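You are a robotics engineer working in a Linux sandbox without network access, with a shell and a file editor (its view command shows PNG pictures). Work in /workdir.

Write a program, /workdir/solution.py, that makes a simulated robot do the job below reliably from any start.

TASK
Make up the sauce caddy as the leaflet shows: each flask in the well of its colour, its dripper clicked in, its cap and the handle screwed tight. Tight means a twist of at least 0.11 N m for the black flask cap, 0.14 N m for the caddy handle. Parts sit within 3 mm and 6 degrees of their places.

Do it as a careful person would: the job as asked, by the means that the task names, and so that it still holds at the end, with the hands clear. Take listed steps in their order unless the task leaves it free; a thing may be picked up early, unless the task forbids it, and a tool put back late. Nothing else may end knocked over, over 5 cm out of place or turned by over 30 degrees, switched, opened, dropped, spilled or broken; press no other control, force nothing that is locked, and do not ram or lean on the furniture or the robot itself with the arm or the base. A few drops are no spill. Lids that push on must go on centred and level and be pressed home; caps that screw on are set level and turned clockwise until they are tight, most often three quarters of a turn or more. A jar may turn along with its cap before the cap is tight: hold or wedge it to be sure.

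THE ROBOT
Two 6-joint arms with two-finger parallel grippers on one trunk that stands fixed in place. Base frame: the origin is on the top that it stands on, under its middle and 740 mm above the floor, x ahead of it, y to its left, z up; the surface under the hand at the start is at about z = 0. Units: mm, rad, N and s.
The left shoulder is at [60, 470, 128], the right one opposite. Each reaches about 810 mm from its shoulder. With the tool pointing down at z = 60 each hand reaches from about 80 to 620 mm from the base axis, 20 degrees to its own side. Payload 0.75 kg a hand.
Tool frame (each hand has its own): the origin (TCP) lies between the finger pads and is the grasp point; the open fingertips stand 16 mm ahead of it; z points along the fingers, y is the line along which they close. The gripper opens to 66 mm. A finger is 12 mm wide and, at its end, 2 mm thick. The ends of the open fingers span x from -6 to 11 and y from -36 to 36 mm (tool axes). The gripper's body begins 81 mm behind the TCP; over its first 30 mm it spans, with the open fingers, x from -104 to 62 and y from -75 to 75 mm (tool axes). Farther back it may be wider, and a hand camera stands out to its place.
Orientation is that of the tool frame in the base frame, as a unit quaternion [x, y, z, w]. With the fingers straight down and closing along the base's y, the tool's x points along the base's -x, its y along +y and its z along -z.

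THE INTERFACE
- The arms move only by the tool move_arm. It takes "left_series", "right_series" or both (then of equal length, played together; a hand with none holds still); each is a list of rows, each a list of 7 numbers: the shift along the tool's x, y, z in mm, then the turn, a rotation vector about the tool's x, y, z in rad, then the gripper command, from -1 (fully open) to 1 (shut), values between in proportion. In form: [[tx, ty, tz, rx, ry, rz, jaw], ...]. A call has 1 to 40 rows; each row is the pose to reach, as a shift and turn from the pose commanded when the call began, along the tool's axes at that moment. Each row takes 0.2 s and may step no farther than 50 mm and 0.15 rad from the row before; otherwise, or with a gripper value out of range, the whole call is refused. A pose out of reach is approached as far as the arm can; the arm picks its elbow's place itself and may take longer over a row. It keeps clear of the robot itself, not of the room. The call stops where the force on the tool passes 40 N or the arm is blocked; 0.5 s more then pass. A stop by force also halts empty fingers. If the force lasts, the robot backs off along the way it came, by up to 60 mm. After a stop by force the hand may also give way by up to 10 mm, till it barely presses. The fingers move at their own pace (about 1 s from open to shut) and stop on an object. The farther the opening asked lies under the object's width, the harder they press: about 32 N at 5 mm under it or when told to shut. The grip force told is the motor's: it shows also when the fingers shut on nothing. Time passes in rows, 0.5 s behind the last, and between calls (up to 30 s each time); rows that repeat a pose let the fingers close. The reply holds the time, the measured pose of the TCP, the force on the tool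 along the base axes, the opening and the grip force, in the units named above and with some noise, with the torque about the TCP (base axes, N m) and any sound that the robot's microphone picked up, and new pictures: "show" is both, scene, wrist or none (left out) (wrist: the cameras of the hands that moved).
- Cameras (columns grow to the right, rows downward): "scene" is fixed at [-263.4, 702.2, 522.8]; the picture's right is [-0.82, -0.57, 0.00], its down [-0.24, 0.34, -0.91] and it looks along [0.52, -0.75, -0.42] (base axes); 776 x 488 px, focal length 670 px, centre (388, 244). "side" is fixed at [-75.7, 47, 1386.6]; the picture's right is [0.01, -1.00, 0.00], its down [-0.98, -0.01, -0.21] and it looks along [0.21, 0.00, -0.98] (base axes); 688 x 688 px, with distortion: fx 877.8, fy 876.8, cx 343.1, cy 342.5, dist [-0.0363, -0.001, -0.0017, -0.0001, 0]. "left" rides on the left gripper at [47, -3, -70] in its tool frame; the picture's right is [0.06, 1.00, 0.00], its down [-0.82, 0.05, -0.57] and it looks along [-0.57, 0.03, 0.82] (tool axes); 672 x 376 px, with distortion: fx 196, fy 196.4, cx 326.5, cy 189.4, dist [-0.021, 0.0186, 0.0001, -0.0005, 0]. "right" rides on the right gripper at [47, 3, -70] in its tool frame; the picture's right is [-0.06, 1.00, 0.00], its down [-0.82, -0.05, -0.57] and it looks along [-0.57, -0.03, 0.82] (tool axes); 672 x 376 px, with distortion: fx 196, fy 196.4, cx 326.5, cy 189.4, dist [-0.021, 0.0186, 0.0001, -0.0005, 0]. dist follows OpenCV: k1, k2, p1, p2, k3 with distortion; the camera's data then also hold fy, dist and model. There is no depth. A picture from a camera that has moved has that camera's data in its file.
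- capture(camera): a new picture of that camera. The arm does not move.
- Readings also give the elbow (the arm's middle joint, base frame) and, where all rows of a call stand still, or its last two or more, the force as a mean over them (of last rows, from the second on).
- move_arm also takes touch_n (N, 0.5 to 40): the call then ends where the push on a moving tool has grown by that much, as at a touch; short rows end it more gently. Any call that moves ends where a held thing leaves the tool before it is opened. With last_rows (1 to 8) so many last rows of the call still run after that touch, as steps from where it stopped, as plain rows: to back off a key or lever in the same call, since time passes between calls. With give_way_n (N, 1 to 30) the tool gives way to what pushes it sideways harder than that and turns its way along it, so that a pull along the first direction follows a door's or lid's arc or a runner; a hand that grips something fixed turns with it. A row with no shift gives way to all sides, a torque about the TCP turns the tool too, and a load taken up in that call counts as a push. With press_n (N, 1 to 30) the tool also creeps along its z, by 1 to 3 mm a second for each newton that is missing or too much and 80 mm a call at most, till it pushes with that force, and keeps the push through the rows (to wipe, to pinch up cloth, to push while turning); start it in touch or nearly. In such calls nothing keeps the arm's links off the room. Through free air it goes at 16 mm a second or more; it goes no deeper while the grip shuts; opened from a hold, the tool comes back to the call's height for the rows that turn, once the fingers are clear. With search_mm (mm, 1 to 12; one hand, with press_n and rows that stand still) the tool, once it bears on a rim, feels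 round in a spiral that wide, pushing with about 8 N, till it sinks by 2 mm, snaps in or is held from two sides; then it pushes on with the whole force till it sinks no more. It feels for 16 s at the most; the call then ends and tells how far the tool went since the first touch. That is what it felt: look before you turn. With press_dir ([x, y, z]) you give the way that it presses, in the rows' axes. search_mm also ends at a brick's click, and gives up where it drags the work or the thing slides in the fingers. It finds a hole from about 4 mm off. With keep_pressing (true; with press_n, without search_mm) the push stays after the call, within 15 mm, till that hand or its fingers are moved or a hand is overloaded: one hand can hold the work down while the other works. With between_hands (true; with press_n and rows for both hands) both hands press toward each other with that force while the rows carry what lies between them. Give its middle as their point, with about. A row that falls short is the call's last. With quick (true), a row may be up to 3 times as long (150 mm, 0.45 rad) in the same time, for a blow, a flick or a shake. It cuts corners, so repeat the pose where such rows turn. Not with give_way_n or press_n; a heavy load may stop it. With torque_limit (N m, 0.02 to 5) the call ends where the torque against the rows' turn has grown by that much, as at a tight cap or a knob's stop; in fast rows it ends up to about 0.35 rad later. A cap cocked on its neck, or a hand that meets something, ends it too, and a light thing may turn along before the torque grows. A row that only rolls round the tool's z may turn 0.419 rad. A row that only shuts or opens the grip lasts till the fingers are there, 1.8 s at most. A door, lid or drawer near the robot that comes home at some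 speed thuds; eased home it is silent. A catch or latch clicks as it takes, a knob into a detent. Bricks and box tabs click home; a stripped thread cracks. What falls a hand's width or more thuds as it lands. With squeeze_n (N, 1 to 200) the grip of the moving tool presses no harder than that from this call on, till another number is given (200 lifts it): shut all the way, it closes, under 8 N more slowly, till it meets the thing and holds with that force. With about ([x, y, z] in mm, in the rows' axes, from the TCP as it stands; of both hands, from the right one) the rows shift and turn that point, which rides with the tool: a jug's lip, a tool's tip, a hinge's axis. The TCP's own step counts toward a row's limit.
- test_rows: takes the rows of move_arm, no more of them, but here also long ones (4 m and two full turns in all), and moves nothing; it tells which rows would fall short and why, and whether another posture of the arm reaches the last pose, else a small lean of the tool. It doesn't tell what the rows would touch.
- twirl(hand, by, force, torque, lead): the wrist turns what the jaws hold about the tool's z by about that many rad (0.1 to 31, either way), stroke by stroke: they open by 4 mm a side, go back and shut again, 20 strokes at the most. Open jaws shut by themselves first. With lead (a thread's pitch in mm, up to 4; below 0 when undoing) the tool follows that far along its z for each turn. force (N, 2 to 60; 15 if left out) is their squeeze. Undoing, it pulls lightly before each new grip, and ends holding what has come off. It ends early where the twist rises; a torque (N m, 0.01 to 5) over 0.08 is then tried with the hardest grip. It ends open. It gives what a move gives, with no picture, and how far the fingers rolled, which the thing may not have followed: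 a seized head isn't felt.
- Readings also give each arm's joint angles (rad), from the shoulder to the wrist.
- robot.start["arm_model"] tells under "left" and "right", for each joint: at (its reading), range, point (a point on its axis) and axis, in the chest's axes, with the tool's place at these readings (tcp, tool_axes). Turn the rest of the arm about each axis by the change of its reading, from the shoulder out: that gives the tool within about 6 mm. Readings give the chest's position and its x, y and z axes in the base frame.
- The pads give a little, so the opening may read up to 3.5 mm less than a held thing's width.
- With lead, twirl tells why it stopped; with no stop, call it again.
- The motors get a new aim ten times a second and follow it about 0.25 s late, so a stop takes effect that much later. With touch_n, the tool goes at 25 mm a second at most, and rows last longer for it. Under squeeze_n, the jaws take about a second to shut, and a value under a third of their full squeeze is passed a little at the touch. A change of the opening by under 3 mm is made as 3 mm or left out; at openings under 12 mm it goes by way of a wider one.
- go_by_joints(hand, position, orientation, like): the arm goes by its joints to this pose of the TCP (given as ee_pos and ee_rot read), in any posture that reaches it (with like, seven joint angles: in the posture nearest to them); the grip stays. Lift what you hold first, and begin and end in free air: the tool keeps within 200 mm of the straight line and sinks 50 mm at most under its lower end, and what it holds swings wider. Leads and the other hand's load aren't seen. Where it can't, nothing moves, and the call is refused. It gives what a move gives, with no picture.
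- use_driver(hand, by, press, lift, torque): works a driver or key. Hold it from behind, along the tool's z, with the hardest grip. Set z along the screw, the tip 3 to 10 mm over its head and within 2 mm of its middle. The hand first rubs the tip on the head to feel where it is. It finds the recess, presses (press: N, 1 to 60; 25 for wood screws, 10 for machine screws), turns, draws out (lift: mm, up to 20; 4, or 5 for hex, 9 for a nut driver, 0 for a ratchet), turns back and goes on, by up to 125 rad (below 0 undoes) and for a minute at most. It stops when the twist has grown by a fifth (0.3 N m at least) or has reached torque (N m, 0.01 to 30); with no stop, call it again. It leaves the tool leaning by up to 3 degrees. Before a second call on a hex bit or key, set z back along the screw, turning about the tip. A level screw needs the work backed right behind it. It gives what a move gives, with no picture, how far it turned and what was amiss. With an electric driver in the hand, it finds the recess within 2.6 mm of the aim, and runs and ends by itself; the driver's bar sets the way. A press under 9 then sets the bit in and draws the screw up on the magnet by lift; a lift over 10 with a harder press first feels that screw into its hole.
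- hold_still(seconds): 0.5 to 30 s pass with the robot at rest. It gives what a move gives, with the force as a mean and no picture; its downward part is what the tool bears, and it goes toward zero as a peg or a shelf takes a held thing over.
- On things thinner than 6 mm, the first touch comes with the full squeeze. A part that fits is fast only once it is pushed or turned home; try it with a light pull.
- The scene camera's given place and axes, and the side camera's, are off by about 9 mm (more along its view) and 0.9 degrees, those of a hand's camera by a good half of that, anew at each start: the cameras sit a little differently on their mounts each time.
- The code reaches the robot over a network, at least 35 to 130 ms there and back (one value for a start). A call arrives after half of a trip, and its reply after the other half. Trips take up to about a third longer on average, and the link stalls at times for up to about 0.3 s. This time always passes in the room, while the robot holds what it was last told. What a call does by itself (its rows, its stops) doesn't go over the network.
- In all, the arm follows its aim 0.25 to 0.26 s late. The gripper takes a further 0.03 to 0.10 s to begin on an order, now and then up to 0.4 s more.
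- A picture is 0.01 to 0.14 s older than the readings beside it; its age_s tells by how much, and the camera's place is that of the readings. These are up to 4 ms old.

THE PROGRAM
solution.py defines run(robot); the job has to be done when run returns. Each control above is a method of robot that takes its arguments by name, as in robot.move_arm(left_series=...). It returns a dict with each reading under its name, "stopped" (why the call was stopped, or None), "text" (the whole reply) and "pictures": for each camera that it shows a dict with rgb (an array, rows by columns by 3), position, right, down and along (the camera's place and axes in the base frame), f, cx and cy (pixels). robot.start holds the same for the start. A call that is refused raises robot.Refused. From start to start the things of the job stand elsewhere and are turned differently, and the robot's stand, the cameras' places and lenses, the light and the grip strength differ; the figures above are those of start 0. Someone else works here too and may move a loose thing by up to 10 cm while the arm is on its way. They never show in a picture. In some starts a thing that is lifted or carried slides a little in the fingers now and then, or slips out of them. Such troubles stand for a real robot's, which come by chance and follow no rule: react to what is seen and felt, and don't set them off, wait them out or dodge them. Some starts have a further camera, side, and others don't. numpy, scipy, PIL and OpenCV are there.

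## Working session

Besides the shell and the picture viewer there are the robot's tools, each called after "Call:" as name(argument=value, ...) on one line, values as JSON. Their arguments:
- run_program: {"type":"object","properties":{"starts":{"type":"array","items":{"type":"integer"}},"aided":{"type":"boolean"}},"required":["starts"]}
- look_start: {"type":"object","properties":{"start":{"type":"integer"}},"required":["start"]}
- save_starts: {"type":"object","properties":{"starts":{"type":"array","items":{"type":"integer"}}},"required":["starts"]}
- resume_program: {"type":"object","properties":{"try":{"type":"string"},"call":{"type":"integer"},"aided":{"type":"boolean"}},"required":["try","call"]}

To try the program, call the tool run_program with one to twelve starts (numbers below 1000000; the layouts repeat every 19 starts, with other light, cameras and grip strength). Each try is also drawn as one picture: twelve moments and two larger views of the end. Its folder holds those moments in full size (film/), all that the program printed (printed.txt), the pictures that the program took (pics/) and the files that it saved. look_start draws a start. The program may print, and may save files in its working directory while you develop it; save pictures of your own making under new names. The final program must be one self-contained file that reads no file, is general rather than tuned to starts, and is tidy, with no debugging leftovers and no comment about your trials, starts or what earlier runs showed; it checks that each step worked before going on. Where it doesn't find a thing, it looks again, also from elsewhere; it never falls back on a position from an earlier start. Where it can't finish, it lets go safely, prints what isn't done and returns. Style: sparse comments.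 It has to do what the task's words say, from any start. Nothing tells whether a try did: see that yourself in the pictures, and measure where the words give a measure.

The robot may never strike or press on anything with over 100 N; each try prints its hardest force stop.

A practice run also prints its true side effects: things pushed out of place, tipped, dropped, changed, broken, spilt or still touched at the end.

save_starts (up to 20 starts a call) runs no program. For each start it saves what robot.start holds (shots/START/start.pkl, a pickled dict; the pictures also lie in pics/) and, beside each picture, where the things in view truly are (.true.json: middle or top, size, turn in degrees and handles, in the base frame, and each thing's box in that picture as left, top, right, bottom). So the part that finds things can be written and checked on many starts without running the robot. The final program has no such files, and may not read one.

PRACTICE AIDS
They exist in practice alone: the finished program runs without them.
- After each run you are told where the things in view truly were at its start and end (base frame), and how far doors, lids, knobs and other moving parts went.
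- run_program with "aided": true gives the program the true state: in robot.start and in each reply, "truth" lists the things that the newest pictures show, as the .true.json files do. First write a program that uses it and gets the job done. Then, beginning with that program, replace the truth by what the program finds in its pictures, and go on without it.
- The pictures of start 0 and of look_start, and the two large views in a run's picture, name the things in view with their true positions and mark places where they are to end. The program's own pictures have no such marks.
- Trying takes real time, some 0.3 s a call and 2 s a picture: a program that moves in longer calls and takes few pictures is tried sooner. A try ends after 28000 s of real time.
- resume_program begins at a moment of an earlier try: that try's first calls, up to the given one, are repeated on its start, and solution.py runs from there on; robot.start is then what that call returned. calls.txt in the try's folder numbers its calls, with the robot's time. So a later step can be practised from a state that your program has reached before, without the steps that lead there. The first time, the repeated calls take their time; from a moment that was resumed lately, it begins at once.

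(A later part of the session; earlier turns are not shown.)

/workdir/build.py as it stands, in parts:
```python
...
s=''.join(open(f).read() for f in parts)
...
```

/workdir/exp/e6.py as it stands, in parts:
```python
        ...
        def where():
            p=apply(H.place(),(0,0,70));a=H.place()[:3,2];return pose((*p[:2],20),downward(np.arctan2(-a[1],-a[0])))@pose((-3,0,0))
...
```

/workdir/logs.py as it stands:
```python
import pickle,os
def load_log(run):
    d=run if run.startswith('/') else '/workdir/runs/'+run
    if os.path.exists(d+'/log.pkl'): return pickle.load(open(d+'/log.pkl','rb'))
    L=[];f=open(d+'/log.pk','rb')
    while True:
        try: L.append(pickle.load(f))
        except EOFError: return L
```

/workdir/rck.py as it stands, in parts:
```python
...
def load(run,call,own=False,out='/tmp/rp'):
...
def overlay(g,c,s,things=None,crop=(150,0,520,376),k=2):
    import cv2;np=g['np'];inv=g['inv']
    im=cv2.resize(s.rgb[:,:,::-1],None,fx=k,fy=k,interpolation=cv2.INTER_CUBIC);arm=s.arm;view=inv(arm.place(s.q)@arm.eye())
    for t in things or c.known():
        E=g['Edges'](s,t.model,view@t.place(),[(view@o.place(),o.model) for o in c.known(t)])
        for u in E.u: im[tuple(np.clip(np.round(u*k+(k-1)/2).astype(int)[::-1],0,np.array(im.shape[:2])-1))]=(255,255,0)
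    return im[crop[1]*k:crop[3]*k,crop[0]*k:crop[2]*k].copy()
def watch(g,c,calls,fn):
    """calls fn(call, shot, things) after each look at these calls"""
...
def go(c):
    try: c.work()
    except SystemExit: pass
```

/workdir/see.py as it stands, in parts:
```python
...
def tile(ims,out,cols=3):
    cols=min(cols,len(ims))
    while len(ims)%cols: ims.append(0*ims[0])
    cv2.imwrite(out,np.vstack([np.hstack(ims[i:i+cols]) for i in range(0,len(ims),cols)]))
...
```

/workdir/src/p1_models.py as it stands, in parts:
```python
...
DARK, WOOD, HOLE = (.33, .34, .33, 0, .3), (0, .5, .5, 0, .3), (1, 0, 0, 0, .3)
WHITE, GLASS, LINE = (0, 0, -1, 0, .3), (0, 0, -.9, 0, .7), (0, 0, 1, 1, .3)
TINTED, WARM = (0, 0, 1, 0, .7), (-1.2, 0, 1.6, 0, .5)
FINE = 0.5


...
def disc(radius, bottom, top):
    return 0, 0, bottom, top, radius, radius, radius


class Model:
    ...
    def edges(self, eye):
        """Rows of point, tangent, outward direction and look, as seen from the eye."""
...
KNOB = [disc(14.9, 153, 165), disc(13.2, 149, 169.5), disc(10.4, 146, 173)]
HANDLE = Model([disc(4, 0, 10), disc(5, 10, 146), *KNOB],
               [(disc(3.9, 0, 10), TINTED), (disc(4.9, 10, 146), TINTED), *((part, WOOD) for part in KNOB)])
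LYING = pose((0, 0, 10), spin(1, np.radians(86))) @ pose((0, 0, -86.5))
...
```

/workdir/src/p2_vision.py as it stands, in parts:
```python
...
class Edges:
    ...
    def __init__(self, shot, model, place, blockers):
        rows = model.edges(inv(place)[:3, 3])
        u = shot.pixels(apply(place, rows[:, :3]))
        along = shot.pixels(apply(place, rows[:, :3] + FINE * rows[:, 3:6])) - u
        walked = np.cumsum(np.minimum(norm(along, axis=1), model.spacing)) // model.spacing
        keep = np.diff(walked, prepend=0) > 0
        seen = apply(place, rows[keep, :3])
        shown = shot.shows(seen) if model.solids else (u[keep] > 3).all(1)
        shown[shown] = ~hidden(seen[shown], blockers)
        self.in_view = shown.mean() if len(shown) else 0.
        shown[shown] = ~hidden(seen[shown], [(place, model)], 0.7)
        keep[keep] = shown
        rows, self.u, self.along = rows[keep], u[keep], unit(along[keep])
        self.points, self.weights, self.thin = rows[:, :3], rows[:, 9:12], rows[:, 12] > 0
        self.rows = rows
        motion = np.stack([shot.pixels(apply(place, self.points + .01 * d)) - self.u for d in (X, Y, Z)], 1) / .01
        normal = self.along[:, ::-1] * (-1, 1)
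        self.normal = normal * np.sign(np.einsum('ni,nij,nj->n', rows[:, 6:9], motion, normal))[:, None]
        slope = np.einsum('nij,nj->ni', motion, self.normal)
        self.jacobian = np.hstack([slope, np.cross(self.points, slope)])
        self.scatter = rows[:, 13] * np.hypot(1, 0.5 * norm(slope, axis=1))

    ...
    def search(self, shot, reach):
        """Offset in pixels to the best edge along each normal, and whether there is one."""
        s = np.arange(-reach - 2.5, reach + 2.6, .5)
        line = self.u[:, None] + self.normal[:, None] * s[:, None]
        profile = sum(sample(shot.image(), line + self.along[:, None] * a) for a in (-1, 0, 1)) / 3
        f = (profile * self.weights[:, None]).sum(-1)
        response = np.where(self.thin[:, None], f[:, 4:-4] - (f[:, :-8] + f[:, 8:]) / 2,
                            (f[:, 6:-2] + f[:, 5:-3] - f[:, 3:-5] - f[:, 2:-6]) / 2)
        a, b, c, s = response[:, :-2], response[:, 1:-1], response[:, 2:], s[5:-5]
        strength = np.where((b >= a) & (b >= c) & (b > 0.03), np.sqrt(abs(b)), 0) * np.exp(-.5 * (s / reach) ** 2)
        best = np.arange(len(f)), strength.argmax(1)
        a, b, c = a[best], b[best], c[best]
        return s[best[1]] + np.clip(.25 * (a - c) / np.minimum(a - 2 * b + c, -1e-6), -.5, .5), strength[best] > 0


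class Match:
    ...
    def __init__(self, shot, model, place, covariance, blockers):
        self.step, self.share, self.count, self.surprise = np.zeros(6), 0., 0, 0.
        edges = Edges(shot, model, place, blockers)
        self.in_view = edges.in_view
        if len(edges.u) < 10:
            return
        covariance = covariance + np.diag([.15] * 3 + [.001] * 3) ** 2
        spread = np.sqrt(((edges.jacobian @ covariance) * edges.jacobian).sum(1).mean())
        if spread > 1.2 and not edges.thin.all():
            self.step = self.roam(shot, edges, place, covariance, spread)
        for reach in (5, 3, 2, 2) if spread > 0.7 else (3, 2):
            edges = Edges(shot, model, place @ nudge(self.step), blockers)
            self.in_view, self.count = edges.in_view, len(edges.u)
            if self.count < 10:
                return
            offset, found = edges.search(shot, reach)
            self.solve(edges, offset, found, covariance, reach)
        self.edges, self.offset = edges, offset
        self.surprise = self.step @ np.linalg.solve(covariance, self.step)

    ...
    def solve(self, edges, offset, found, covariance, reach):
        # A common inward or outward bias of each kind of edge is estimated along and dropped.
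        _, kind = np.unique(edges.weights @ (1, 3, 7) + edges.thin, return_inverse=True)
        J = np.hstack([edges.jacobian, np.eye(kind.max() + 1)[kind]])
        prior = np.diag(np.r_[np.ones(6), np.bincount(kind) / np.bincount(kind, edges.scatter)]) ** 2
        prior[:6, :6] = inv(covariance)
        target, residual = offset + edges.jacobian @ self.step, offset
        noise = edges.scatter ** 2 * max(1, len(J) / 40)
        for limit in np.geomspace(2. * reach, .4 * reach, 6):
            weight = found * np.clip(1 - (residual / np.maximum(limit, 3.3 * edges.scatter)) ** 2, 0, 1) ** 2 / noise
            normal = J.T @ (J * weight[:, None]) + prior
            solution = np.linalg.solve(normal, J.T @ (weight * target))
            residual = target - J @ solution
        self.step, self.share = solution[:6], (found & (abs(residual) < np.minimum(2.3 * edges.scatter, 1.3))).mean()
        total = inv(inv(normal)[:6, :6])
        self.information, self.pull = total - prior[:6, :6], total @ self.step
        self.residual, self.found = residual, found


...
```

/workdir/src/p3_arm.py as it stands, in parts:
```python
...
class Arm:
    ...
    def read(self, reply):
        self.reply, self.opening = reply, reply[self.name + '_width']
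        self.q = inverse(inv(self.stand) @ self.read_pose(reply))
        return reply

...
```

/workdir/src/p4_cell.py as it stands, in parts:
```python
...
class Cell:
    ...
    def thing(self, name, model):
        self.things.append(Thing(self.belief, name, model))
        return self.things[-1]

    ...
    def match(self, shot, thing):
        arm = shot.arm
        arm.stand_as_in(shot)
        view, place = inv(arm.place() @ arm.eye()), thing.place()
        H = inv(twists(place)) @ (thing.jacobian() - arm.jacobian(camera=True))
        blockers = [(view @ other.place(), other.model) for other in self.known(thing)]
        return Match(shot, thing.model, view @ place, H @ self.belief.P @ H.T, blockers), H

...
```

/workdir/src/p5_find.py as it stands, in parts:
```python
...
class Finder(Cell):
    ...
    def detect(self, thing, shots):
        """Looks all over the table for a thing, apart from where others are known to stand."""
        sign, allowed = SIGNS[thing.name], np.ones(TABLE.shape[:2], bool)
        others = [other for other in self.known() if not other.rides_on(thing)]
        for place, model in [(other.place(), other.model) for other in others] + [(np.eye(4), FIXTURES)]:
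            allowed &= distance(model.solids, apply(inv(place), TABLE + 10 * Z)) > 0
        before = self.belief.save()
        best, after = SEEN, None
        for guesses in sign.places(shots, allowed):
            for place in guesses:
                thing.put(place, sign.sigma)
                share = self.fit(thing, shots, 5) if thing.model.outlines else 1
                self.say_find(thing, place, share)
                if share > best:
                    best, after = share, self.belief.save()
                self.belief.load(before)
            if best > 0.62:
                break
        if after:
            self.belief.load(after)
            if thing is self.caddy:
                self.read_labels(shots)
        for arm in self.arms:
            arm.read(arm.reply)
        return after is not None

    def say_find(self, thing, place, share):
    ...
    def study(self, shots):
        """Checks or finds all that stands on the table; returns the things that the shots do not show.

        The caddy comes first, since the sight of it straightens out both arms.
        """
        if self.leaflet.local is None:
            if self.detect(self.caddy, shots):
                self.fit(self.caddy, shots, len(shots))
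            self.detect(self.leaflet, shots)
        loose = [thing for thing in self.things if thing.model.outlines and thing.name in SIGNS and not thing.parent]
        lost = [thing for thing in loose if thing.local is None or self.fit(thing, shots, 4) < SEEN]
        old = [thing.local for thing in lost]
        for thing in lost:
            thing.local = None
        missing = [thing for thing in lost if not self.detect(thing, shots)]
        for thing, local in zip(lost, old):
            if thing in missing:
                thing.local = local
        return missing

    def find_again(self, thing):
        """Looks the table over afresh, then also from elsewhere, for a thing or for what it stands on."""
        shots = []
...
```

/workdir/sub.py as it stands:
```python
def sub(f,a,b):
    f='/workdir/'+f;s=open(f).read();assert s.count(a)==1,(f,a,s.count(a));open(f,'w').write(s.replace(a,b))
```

View /tmp/m.png

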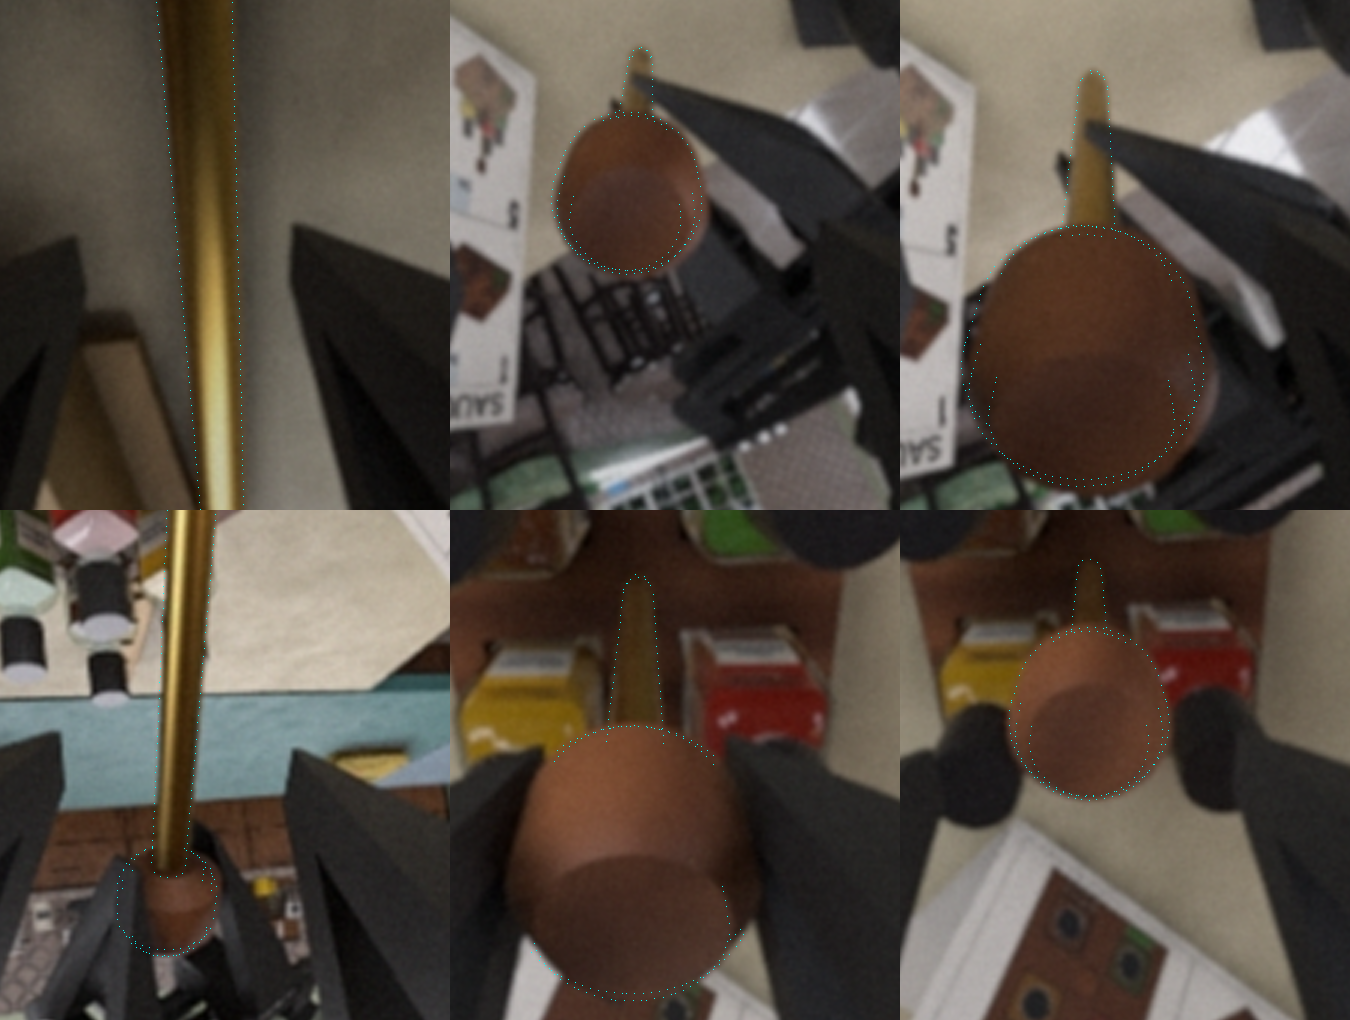

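```bash
cd /workdir && cat > /tmp/ed.py <<'EOF'
exec(open('/workdir/sub.py').read())
sub('src/p1_models.py',"TINTED, WARM = (0, 0, 1, 0, .7), (-1.2, 0, 1.6, 0, .5)\n","TINTED, WARM = (0, 0, 1, 0, .7), (-1.2, 0, 1.6, 0, .5)\nBRASS, RUDDY = (0, -1, 1.6, 0, .6), (-2, 1.5, .8, 0, .5)\n")
sub('src/p1_models.py',"[(disc(3.9, 0, 10), TINTED), (disc(4.9, 10, 146), TINTED), *((part, WOOD) for part in KNOB)])","[(disc(3.9, 0, 10), BRASS), (disc(4.9, 10, 146), BRASS), *((part, RUDDY) for part in KNOB)])")
sub('src/p2_vision.py','''        """Offset in pixels to the best edge along each normal, and whether there is one."""''','''        """Offset in pixels to the best edge along each normal, whether there is one, and whether all is dark there."""''')
sub('src/p2_vision.py','''        return s[best[1]] + np.clip(.25 * (a - c) / np.minimum(a - 2 * b + c, -1e-6), -.5, .5), strength[best] > 0
''','''        offset = s[best[1]] + np.clip(.25 * (a - c) / np.minimum(a - 2 * b + c, -1e-6), -.5, .5)
        return offset, strength[best] > 0, profile.mean(-1).max(1) < .45
''')
sub('src/p2_vision.py','''            offset, found = edges.search(shot, reach)
            self.solve(edges, offset, found, covariance, reach)
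        self.edges, self.offset = edges, offset
''','''            offset, found, murky = edges.search(shot, reach)
            fits = self.solve(edges, offset, found, covariance, reach)
        self.share = fits.sum() / np.where(murky & ~fits, .3, 1).sum()
''')
sub('src/p2_vision.py','''        self.step, self.share = solution[:6], (found & (abs(residual) < np.minimum(2.3 * edges.scatter, 1.3))).mean()
        total = inv(inv(normal)[:6, :6])
        self.information, self.pull = total - prior[:6, :6], total @ self.step
        self.residual, self.found = residual, found
''','''        self.step, total = solution[:6], inv(inv(normal)[:6, :6])
        self.information, self.pull = total - prior[:6, :6], total @ self.step
        return found & (abs(residual) < np.minimum(2.3 * edges.scatter, 1.3))
''')
sub('src/p2_vision.py','''        self.rows = rows
''','')
sub('src/p5_find.py','''        for arm in self.arms:
            arm.read(arm.reply)
        return after is not None
''','''        return after is not None
''')
sub('src/p5_find.py','''                thing.local = local
        return missing
''','''                thing.local = local
        for arm in self.arms:
            arm.read(arm.reply)
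        return missing
''')
EOF
python /tmp/ed.py; grep -n in_view src/*; python build.py exp/full.py; cat > /tmp/t.py <<'EOF'
import sys;sys.path.insert(0,'/workdir')
from rck import *;from see import tile
g,c,L=load('023_start42',807);ims=[]
def fn(n,s,things):
    print(n,round(c.handle.share,2),c.handle.match.count,c.handle.match.step[:3],end=' | ')
    if n in [813,842,846,852,858,868]: ims.append(overlay(g,c,s,[c.handle],(260,80,410,250),3))
watch(g,c,range(807,869),fn);go(c);tile(ims,'/tmp/m.png')
g,c,L=load('023_start42',669)
def fn(n,s,things): print(n,[(t.name,round(t.share,2),t.match.count) for t in things])
watch(g,c,range(669,690),fn);go(c)
EOF
python /tmp/t.py
```

```text
src/p2_vision.py:87:        self.in_view = shown.mean() if len(shown) else 0.
src/p2_vision.py:129:        self.in_view = edges.in_view
src/p2_vision.py:138:            self.in_view, self.count = edges.in_view, len(edges.u)
811 0.87 222 [-0.05  0.35 -1.18] | 813 0.94 225 [0.05 0.08 0.01] | 816 0.94 190 [-0.14  0.9   0.16] | 818 0.95 190 [0.27 0.03 0.3 ] | 821 0.98 189 [ 0.19 -0.03  0.29] | 826 0.9 221 [ 0.34 -1.31 -0.63] | 830 0.91 254 [-0.27  0.57  0.71] | 832 0.9 310 [-0.03 -0.1  -0.07] | 835 0.91 236 [ 0.34 -1.22 -0.11] | 837 0.89 240 [-0.03  0.04 -0.39] | 839 0.77 236 [ 0.08  0.17 -0.12] | 842 0.77 158 [-0.72 -0.72 -0.04] | 844 0.71 220 [-0.39 -0.36  0.55] | 846 0.63 259 [ 0.21 -0.05  0.3 ] | 852 0.89 248 [-0.47  0.69  2.34] | 853 0.79 179 [ 1.01 -0.07 -0.59] | 856 0.62 175 [ 0.2  -0.11 -0.07] | 858 0.62 178 [0.08 0.03 0.05] | 868 0.65 166 [0.16 0.07 1.14] | 672 [('cap', np.float64(0.99), 71)]
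674 [('cap', np.float64(0.86), 93)]
677 [('cap', np.float64(0.97), 61)]
679 [('cap', np.float64(1.0), 61)]
681 [('brown flask', np.float64(0.51), 61), ('cap', np.float64(0.77), 61)]
683 [('brown flask', np.float64(0.56), 59), ('cap', np.float64(0.79), 61)]
689 [('cap', np.float64(0.44), 74)]
```

View /tmp/m.png

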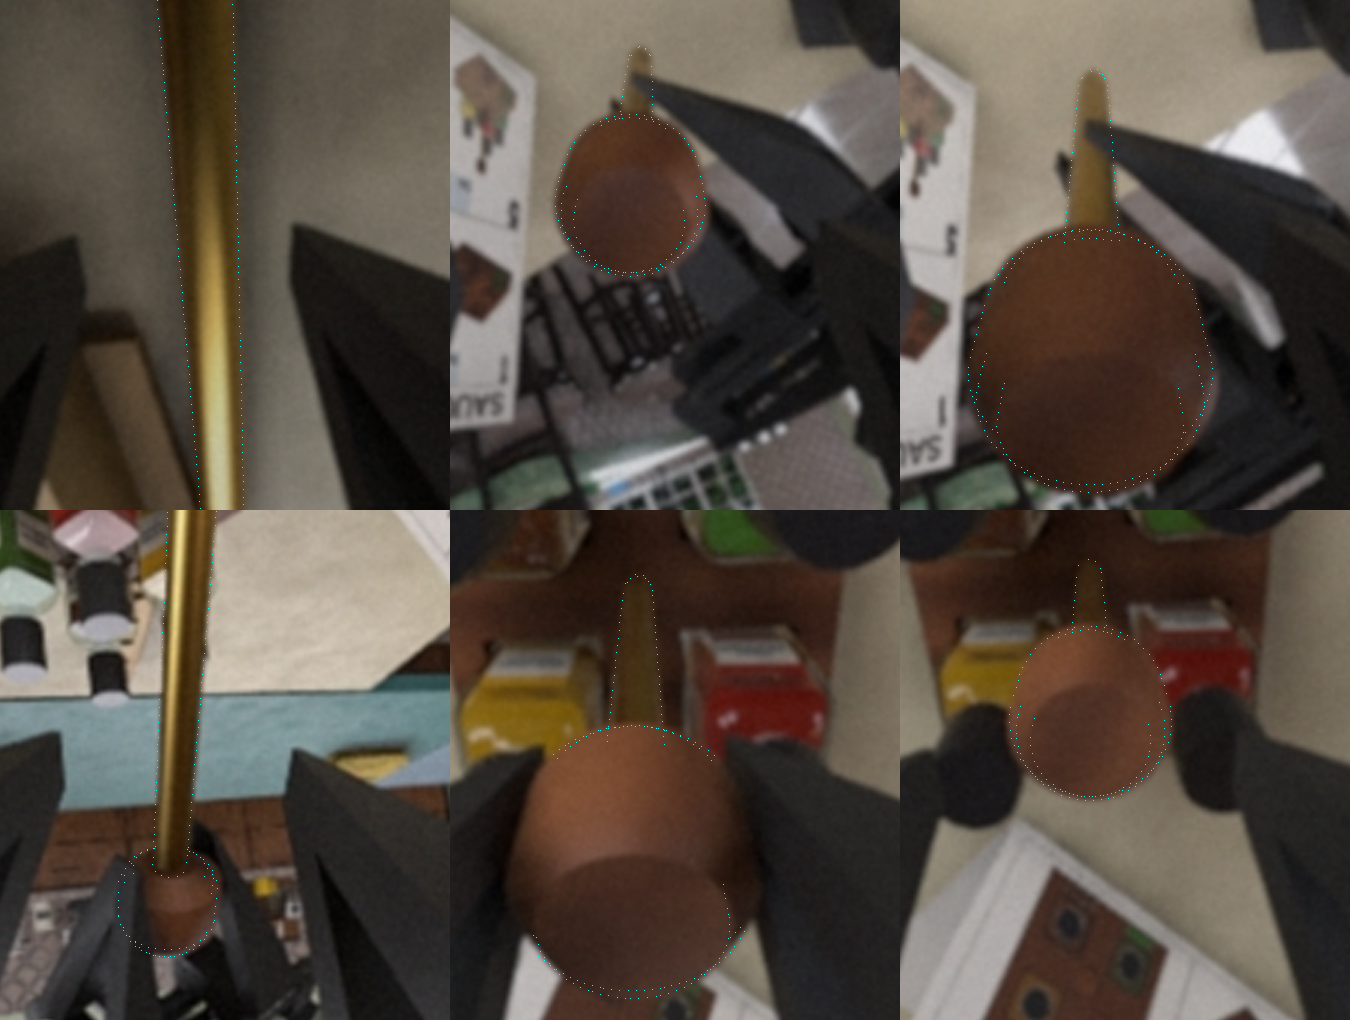

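```bash
cd /workdir && cat > tr.py <<'EOF'
import sys,numpy as np
from logs import load_log
L=load_log(sys.argv[1]);a,b=int(sys.argv[2]),int(sys.argv[3]);near=None
for i in range(a,b):
    n,k,o=L[i]
    if n!='move_arm': continue
    h='left' if 'left_series' in k else 'right';p=np.array(o[h+'_ee_pos']);T=o.get('truth') or []
    s=''
    for name in sys.argv[4:]:
        c=[t for t in T if name in t['name']]
        if c: t=min(c,key=lambda t:np.linalg.norm(np.array(t['centre'][:2])-p[:2]));s+=' %s%s y%d t%d'%(name,[int(x) for x in t['centre']],t['yaw'],t.get('tilt',0))
    print(i,len(k[h+'_series']),'P',p,'q6',o[h+'_joint angles'][-1],'T',o[h+'_torque'],'w',o[h+'_width'],o[h+'_grasp_force'],s)
EOF
python tr.py 023_start42 643 669 'flask cap' 'sauce flask' caddy; python tr.py 023_start42 366 379 'flask cap' 'sauce flask'
```

```text
643 4 P [331.5 -19.4 145.5] q6 0.309 T [-0.18, 0.12, 0.1] w 27.6 18.8  flask cap[334, -21, 136] y170 t1 sauce flask[333, -21, 70] y3 t1 caddy[293, 12, 20] y-85 t0
644 4 P [331.6 -19.7 145.1] q6 0.826 T [-0.13, -0.18, 0.06] w 27.6 19.3  flask cap[334, -21, 136] y140 t1 sauce flask[333, -21, 70] y3 t1 caddy[293, 12, 20] y-85 t0
645 4 P [331.4 -20.3 144.8] q6 1.351 T [0.0, -0.09, 0.09] w 27.6 19.5  flask cap[334, -21, 136] y110 t1 sauce flask[333, -21, 70] y3 t1 caddy[293, 12, 20] y-85 t0
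646 4 P [331.  -20.6 144.4] q6 1.873 T [-0.23, 0.04, 0.3] w 27.6 18.4  flask cap[334, -21, 135] y80 t1 sauce flask[333, -21, 70] y2 t1 caddy[293, 12, 20] y-85 t0
647 1 P [331.  -20.6 140.9] q6 1.881 T [-0.1, -0.01, 0.03] w 43.7 0.1  flask cap[333, -21, 135] y80 t0 sauce flask[333, -21, 70] y2 t0 caddy[293, 12, 20] y-85 t0
648 35 P [327.1 -18.9 141.1] q6 -2.44 T [-0.06, -0.05, -0.06] w 43.7 0.1  flask cap[333, -21, 135] y80 t0 sauce flask[333, -21, 70] y2 t0 caddy[293, 12, 20] y-85 t0
650 6 P [327.6 -20.2 141.3] q6 -2.295 T [-0.03, -0.09, 0.05] w 43.7 0.0  flask cap[333, -21, 135] y80 t0 sauce flask[333, -21, 70] y2 t0 caddy[293, 12, 20] y-85 t0
651 3 P [328.3 -20.1 146.5] q6 -2.297 T [0.03, -0.08, -0.08] w 43.7 0.0  flask cap[333, -21, 135] y80 t0 sauce flask[333, -21, 70] y2 t0 caddy[293, 12, 20] y-85 t0
652 3 P [329.4 -20.1 136. ] q6 -2.3 T [-0.11, 0.01, -0.07] w 43.7 0.1  flask cap[333, -21, 135] y80 t0 sauce flask[333, -21, 70] y2 t0 caddy[293, 12, 20] y-85 t0
653 1 P [328.5 -21.7 136.4] q6 -2.302 T [-0.17, 0.06, -0.09] w 26.4 18.7  flask cap[333, -23, 136] y81 t1 sauce flask[333, -22, 70] y3 t1 caddy[293, 12, 20] y-85 t0
654 4 P [330.6 -21.5 141.7] q6 -1.778 T [-0.13, -0.01, 0.11] w 27.3 18.8  flask cap[330, -22, 140] y73 t1 sauce flask[330, -23, 75] y2 t1 caddy[291, 11, 20] y-87 t0
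655 4 P [334.3 -24.  141.8] q6 -1.26 T [-0.08, 0.01, 0.1] w 23.9 18.3  flask cap[329, -17, 140] y74 t4 sauce flask[329, -21, 75] y3 t4 caddy[291, 11, 20] y-87 t0
656 4 P [339.6 -26.4 145.3] q6 -0.733 T [0.02, 0.1, 0.16] w 11.2 16.8  flask cap[337, -8, 139] y78 t4 sauce flask[337, -12, 74] y7 t4 caddy[296, 16, 20] y-83 t0
657 1 P [334.2 -19.1 145.6] q6 -0.728 T [-0.01, -0.04, 0.09] w 44.0 0.1  flask cap[338, -15, 135] y79 t0 sauce flask[338, -15, 70] y8 t0 caddy[297, 17, 20] y-82 t0
658 17 P [328.3 -19.8 144.1] q6 -2.429 T [-0.07, -0.06, -0.06] w 44.0 0.0  flask cap[338, -15, 135] y79 t0 sauce flask[338, -15, 70] y8 t0 caddy[297, 17, 20] y-82 t0
660 6 P [334.2 -13.1 144.9] q6 -2.299 T [-0.03, 0.09, 0.09] w 44.0 0.0  flask cap[338, -15, 135] y79 t0 sauce flask[338, -15, 70] y8 t0 caddy[297, 17, 20] y-82 t0
661 3 P [334.7 -14.8 143.3] q6 -2.297 T [0.02, -0.07, -0.06] w 44.0 0.1  flask cap[338, -15, 135] y79 t0 sauce flask[338, -15, 70] y8 t0 caddy[297, 17, 20] y-82 t0
662 3 P [333.2 -13.7 142.7] q6 -2.297 T [-0.05, -0.08, -0.08] w 44.0 0.0  flask cap[338, -15, 135] y79 t0 sauce flask[338, -15, 70] y8 t0 caddy[297, 17, 20] y-82 t0
663 1 P [334.  -12.8 141.4] q6 -2.297 T [-0.1, 0.12, -0.04] w 26.4 18.6  flask cap[338, -14, 135] y79 t1 sauce flask[338, -14, 70] y8 t1 caddy[297, 17, 20] y-82 t0
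664 4 P [338.7 -14.2 141.4] q6 -1.792 T [0.07, -0.2, 0.37] w 27.3 19.0  flask cap[338, -14, 135] y76 t0 sauce flask[338, -14, 70] y5 t0 caddy[297, 17, 20] y-82 t0
665 1 P [340.  -15.9 141.4] q6 -1.66 T [0.07, -0.14, 0.25] w 26.4 18.6  flask cap[338, -14, 135] y76 t0 sauce flask[338, -14, 70] y5 t0 caddy[297, 17, 20] y-82 t0
666 1 P [341.2 -16.9 141.4] q6 -1.527 T [0.13, -0.1, 0.33] w 25.4 19.6  flask cap[338, -14, 135] y76 t0 sauce flask[338, -14, 70] y5 t0 caddy[297, 17, 20] y-82 t0
667 1 P [338.4 -15.6 142.9] q6 -1.522 T [-0.12, -0.01, 0.08] w 43.4 0.1  flask cap[338, -14, 135] y76 t0 sauce flask[338, -14, 70] y5 t0 caddy[297, 17, 20] y-82 t0
668 6 P [337.6 -16.4 167.6] q6 -1.522 T [0.04, -0.11, -0.01] w 43.4 0.0  flask cap[338, -14, 135] y76 t0 sauce flask[338, -14, 70] y5 t0 caddy[297, 17, 20] y-82 t0
366 4 P [254.9  53.1 137.2] q6 -1.089 T [-0.04, 0.11, 0.13] w 27.9 19.6  flask cap[252, 45, 136] y148 t1 sauce flask[252, 46, 70] y3 t1
367 4 P [253.8  54.4 137. ] q6 -1.614 T [-0.07, 0.03, 0.13] w 27.9 19.0  flask cap[252, 45, 136] y118 t0 sauce flask[252, 46, 70] y3 t0
368 4 P [253.3  55.5 137. ] q6 -2.131 T [-0.09, 0.0, 0.26] w 27.9 19.0  flask cap[252, 45, 136] y91 t1 sauce flask[252, 46, 70] y3 t1
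369 1 P [253.3  55.1 137. ] q6 -2.135 T [0.08, -0.03, 0.04] w 43.7 0.1  flask cap[252, 46, 135] y91 t0 sauce flask[252, 46, 70] y3 t0
370 35 P [255.7  54.4 139.6] q6 2.164 T [0.03, 0.02, -0.1] w 43.7 0.1  flask cap[252, 46, 135] y91 t0 sauce flask[252, 46, 70] y3 t0
372 6 P [256.6  57.6 139.5] q6 2.053 T [0.06, 0.08, 0.13] w 43.7 0.0  flask cap[252, 46, 135] y91 t0 sauce flask[252, 46, 70] y3 t0
373 1 P [256.9  57.8 139.5] q6 2.042 T [-0.07, 0.09, 0.05] w 27.9 18.9  flask cap[252, 46, 135] y91 t0 sauce flask[252, 46, 70] y3 t0
374 4 P [255.9  55.8 140.1] q6 1.52 T [-0.13, 0.0, 0.07] w 27.0 19.2  flask cap[252, 46, 135] y83 t0 sauce flask[252, 46, 70] y2 t0
375 4 P [251.   55.4 140.7] q6 1.0 T [0.08, 0.14, 0.25] w 25.4 19.9  flask cap[254, 44, 136] y83 t1 sauce flask[253, 45, 70] y3 t1
376 1 P [250.5  55.8 141.1] q6 0.878 T [-0.12, -0.06, 0.36] w 24.5 17.6  flask cap[255, 43, 136] y83 t2 sauce flask[253, 45, 71] y3 t2
377 1 P [250.4  55.4 141.7] q6 0.749 T [0.21, 0.08, 0.52] w 23.9 17.3  flask cap[257, 41, 136] y84 t3 sauce flask[254, 44, 71] y4 t3
378 1 P [250.9  55.7 141.7] q6 0.752 T [0.05, 0.09, 0.03] w 43.7 0.2  flask cap[252, 47, 135] y85 t0 sauce flask[252, 47, 70] y5 t0
```

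```bash
cd /workdir && grep -l torque_limit runs/*/solution.py; python - <<'EOF'
from logs import *
import glob
for run in ['020_start0','021_start0','019_start0','018_start0']:
    try: L=load_log(run)
    except Exception as e: print(run,e);continue
    for i,(n,k,o) in enumerate(L):
        if 'torque_limit' in k:
            h='left' if 'left_series' in k else 'right';print(run,i,len(k[h+'_series']),[round(x,2) for x in k[h+'_series'][-1]],{a:b for a,b in k.items() if 'series' not in a},o[h+'_torque'],o[h+'_grasp_force'],o['stopped'])
EOF
```

```text
runs/021_start0/solution.py
021_start0 9 8 [-3.84, 0.61, -4.62, 0.02, -0.01, 0.99, 1.0] {'torque_limit': 0.15} [-0.13, -0.14, 0.08] 9.1 None
021_start0 10 8 [-0.07, -0.02, 1.78, -0.0, 0.0, 1.0, 1.0] {'torque_limit': 0.15} [-0.12, -0.08, 0.09] 9.8 None
021_start0 11 8 [0.02, 0.05, 1.91, 0.0, 0.0, 1.0, 1.0] {'torque_limit': 0.15} [0.04, -0.02, 0.1] 8.9 None
021_start0 12 8 [0.08, -0.02, 1.98, 0.0, 0.0, 1.0, 1.0] {'torque_limit': 0.15} [-0.13, -0.17, 0.11] 9.0 None
021_start0 21 8 [-2.6, 6.95, 17.42, -0.05, 0.01, 1.01, 1.0] {'torque_limit': 0.15} [0.06, 0.08, 0.11] 9.8 None
021_start0 22 8 [-0.25, -0.27, 0.47, 0.0, -0.0, 1.0, 1.0] {'torque_limit': 0.15} [0.19, 0.14, 0.14] 9.8 None
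021_start0 23 8 [0.04, 0.06, 0.58, -0.0, 0.0, 1.0, 1.0] {'torque_limit': 0.15} [0.14, 0.11, 0.1] 9.6 None
021_start0 24 8 [0.07, -0.05, 0.64, 0.0, 0.0, 1.0, 1.0] {'torque_limit': 0.15} [-0.01, -0.23, 0.08] 10.2 None
021_start0 33 8 [-6.31, -0.54, 8.08, -0.03, -0.01, 0.99, 1.0] {'torque_limit': 0.15} [0.13, 0.17, 0.09] 9.4 None
021_start0 34 8 [0.1, 0.3, 2.67, -0.0, 0.0, 1.0, 1.0] {'torque_limit': 0.15} [0.15, 0.03, 0.04] 9.6 None
021_start0 35 8 [0.03, 0.04, 1.59, 0.0, 0.0, 1.0, 1.0] {'torque_limit': 0.15} [0.16, 0.06, 0.07] 9.8 None
021_start0 36 8 [0.06, -0.06, 0.64, 0.0, 0.0, 1.0, 1.0] {'torque_limit': 0.15} [0.12, 0.02, 0.1] 9.5 None
021_start0 43 8 [0.92, -0.99, 8.2, -0.02, 0.01, 1.0, 1.0] {'torque_limit': 0.15} [0.12, 0.03, 0.27] 10.2 None
021_start0 44 8 [0.53, 1.05, 2.22, -0.0, 0.0, 1.0, 1.0] {'torque_limit': 0.15} [-0.12, -0.1, 0.13] 10.7 None
021_start0 45 8 [0.04, 0.06, 0.58, -0.0, 0.0, 1.0, 1.0] {'torque_limit': 0.15} [-0.06, -0.06, 0.03] 12.3 None
021_start0 46 8 [0.07, -0.06, 0.64, 0.0, 0.0, 1.0, 1.0] {'torque_limit': 0.15} [0.02, 0.1, 0.0] 25.0 stopped in row 4 (left hand): the held thing left the tool; the commanded pose is now the measured one
```

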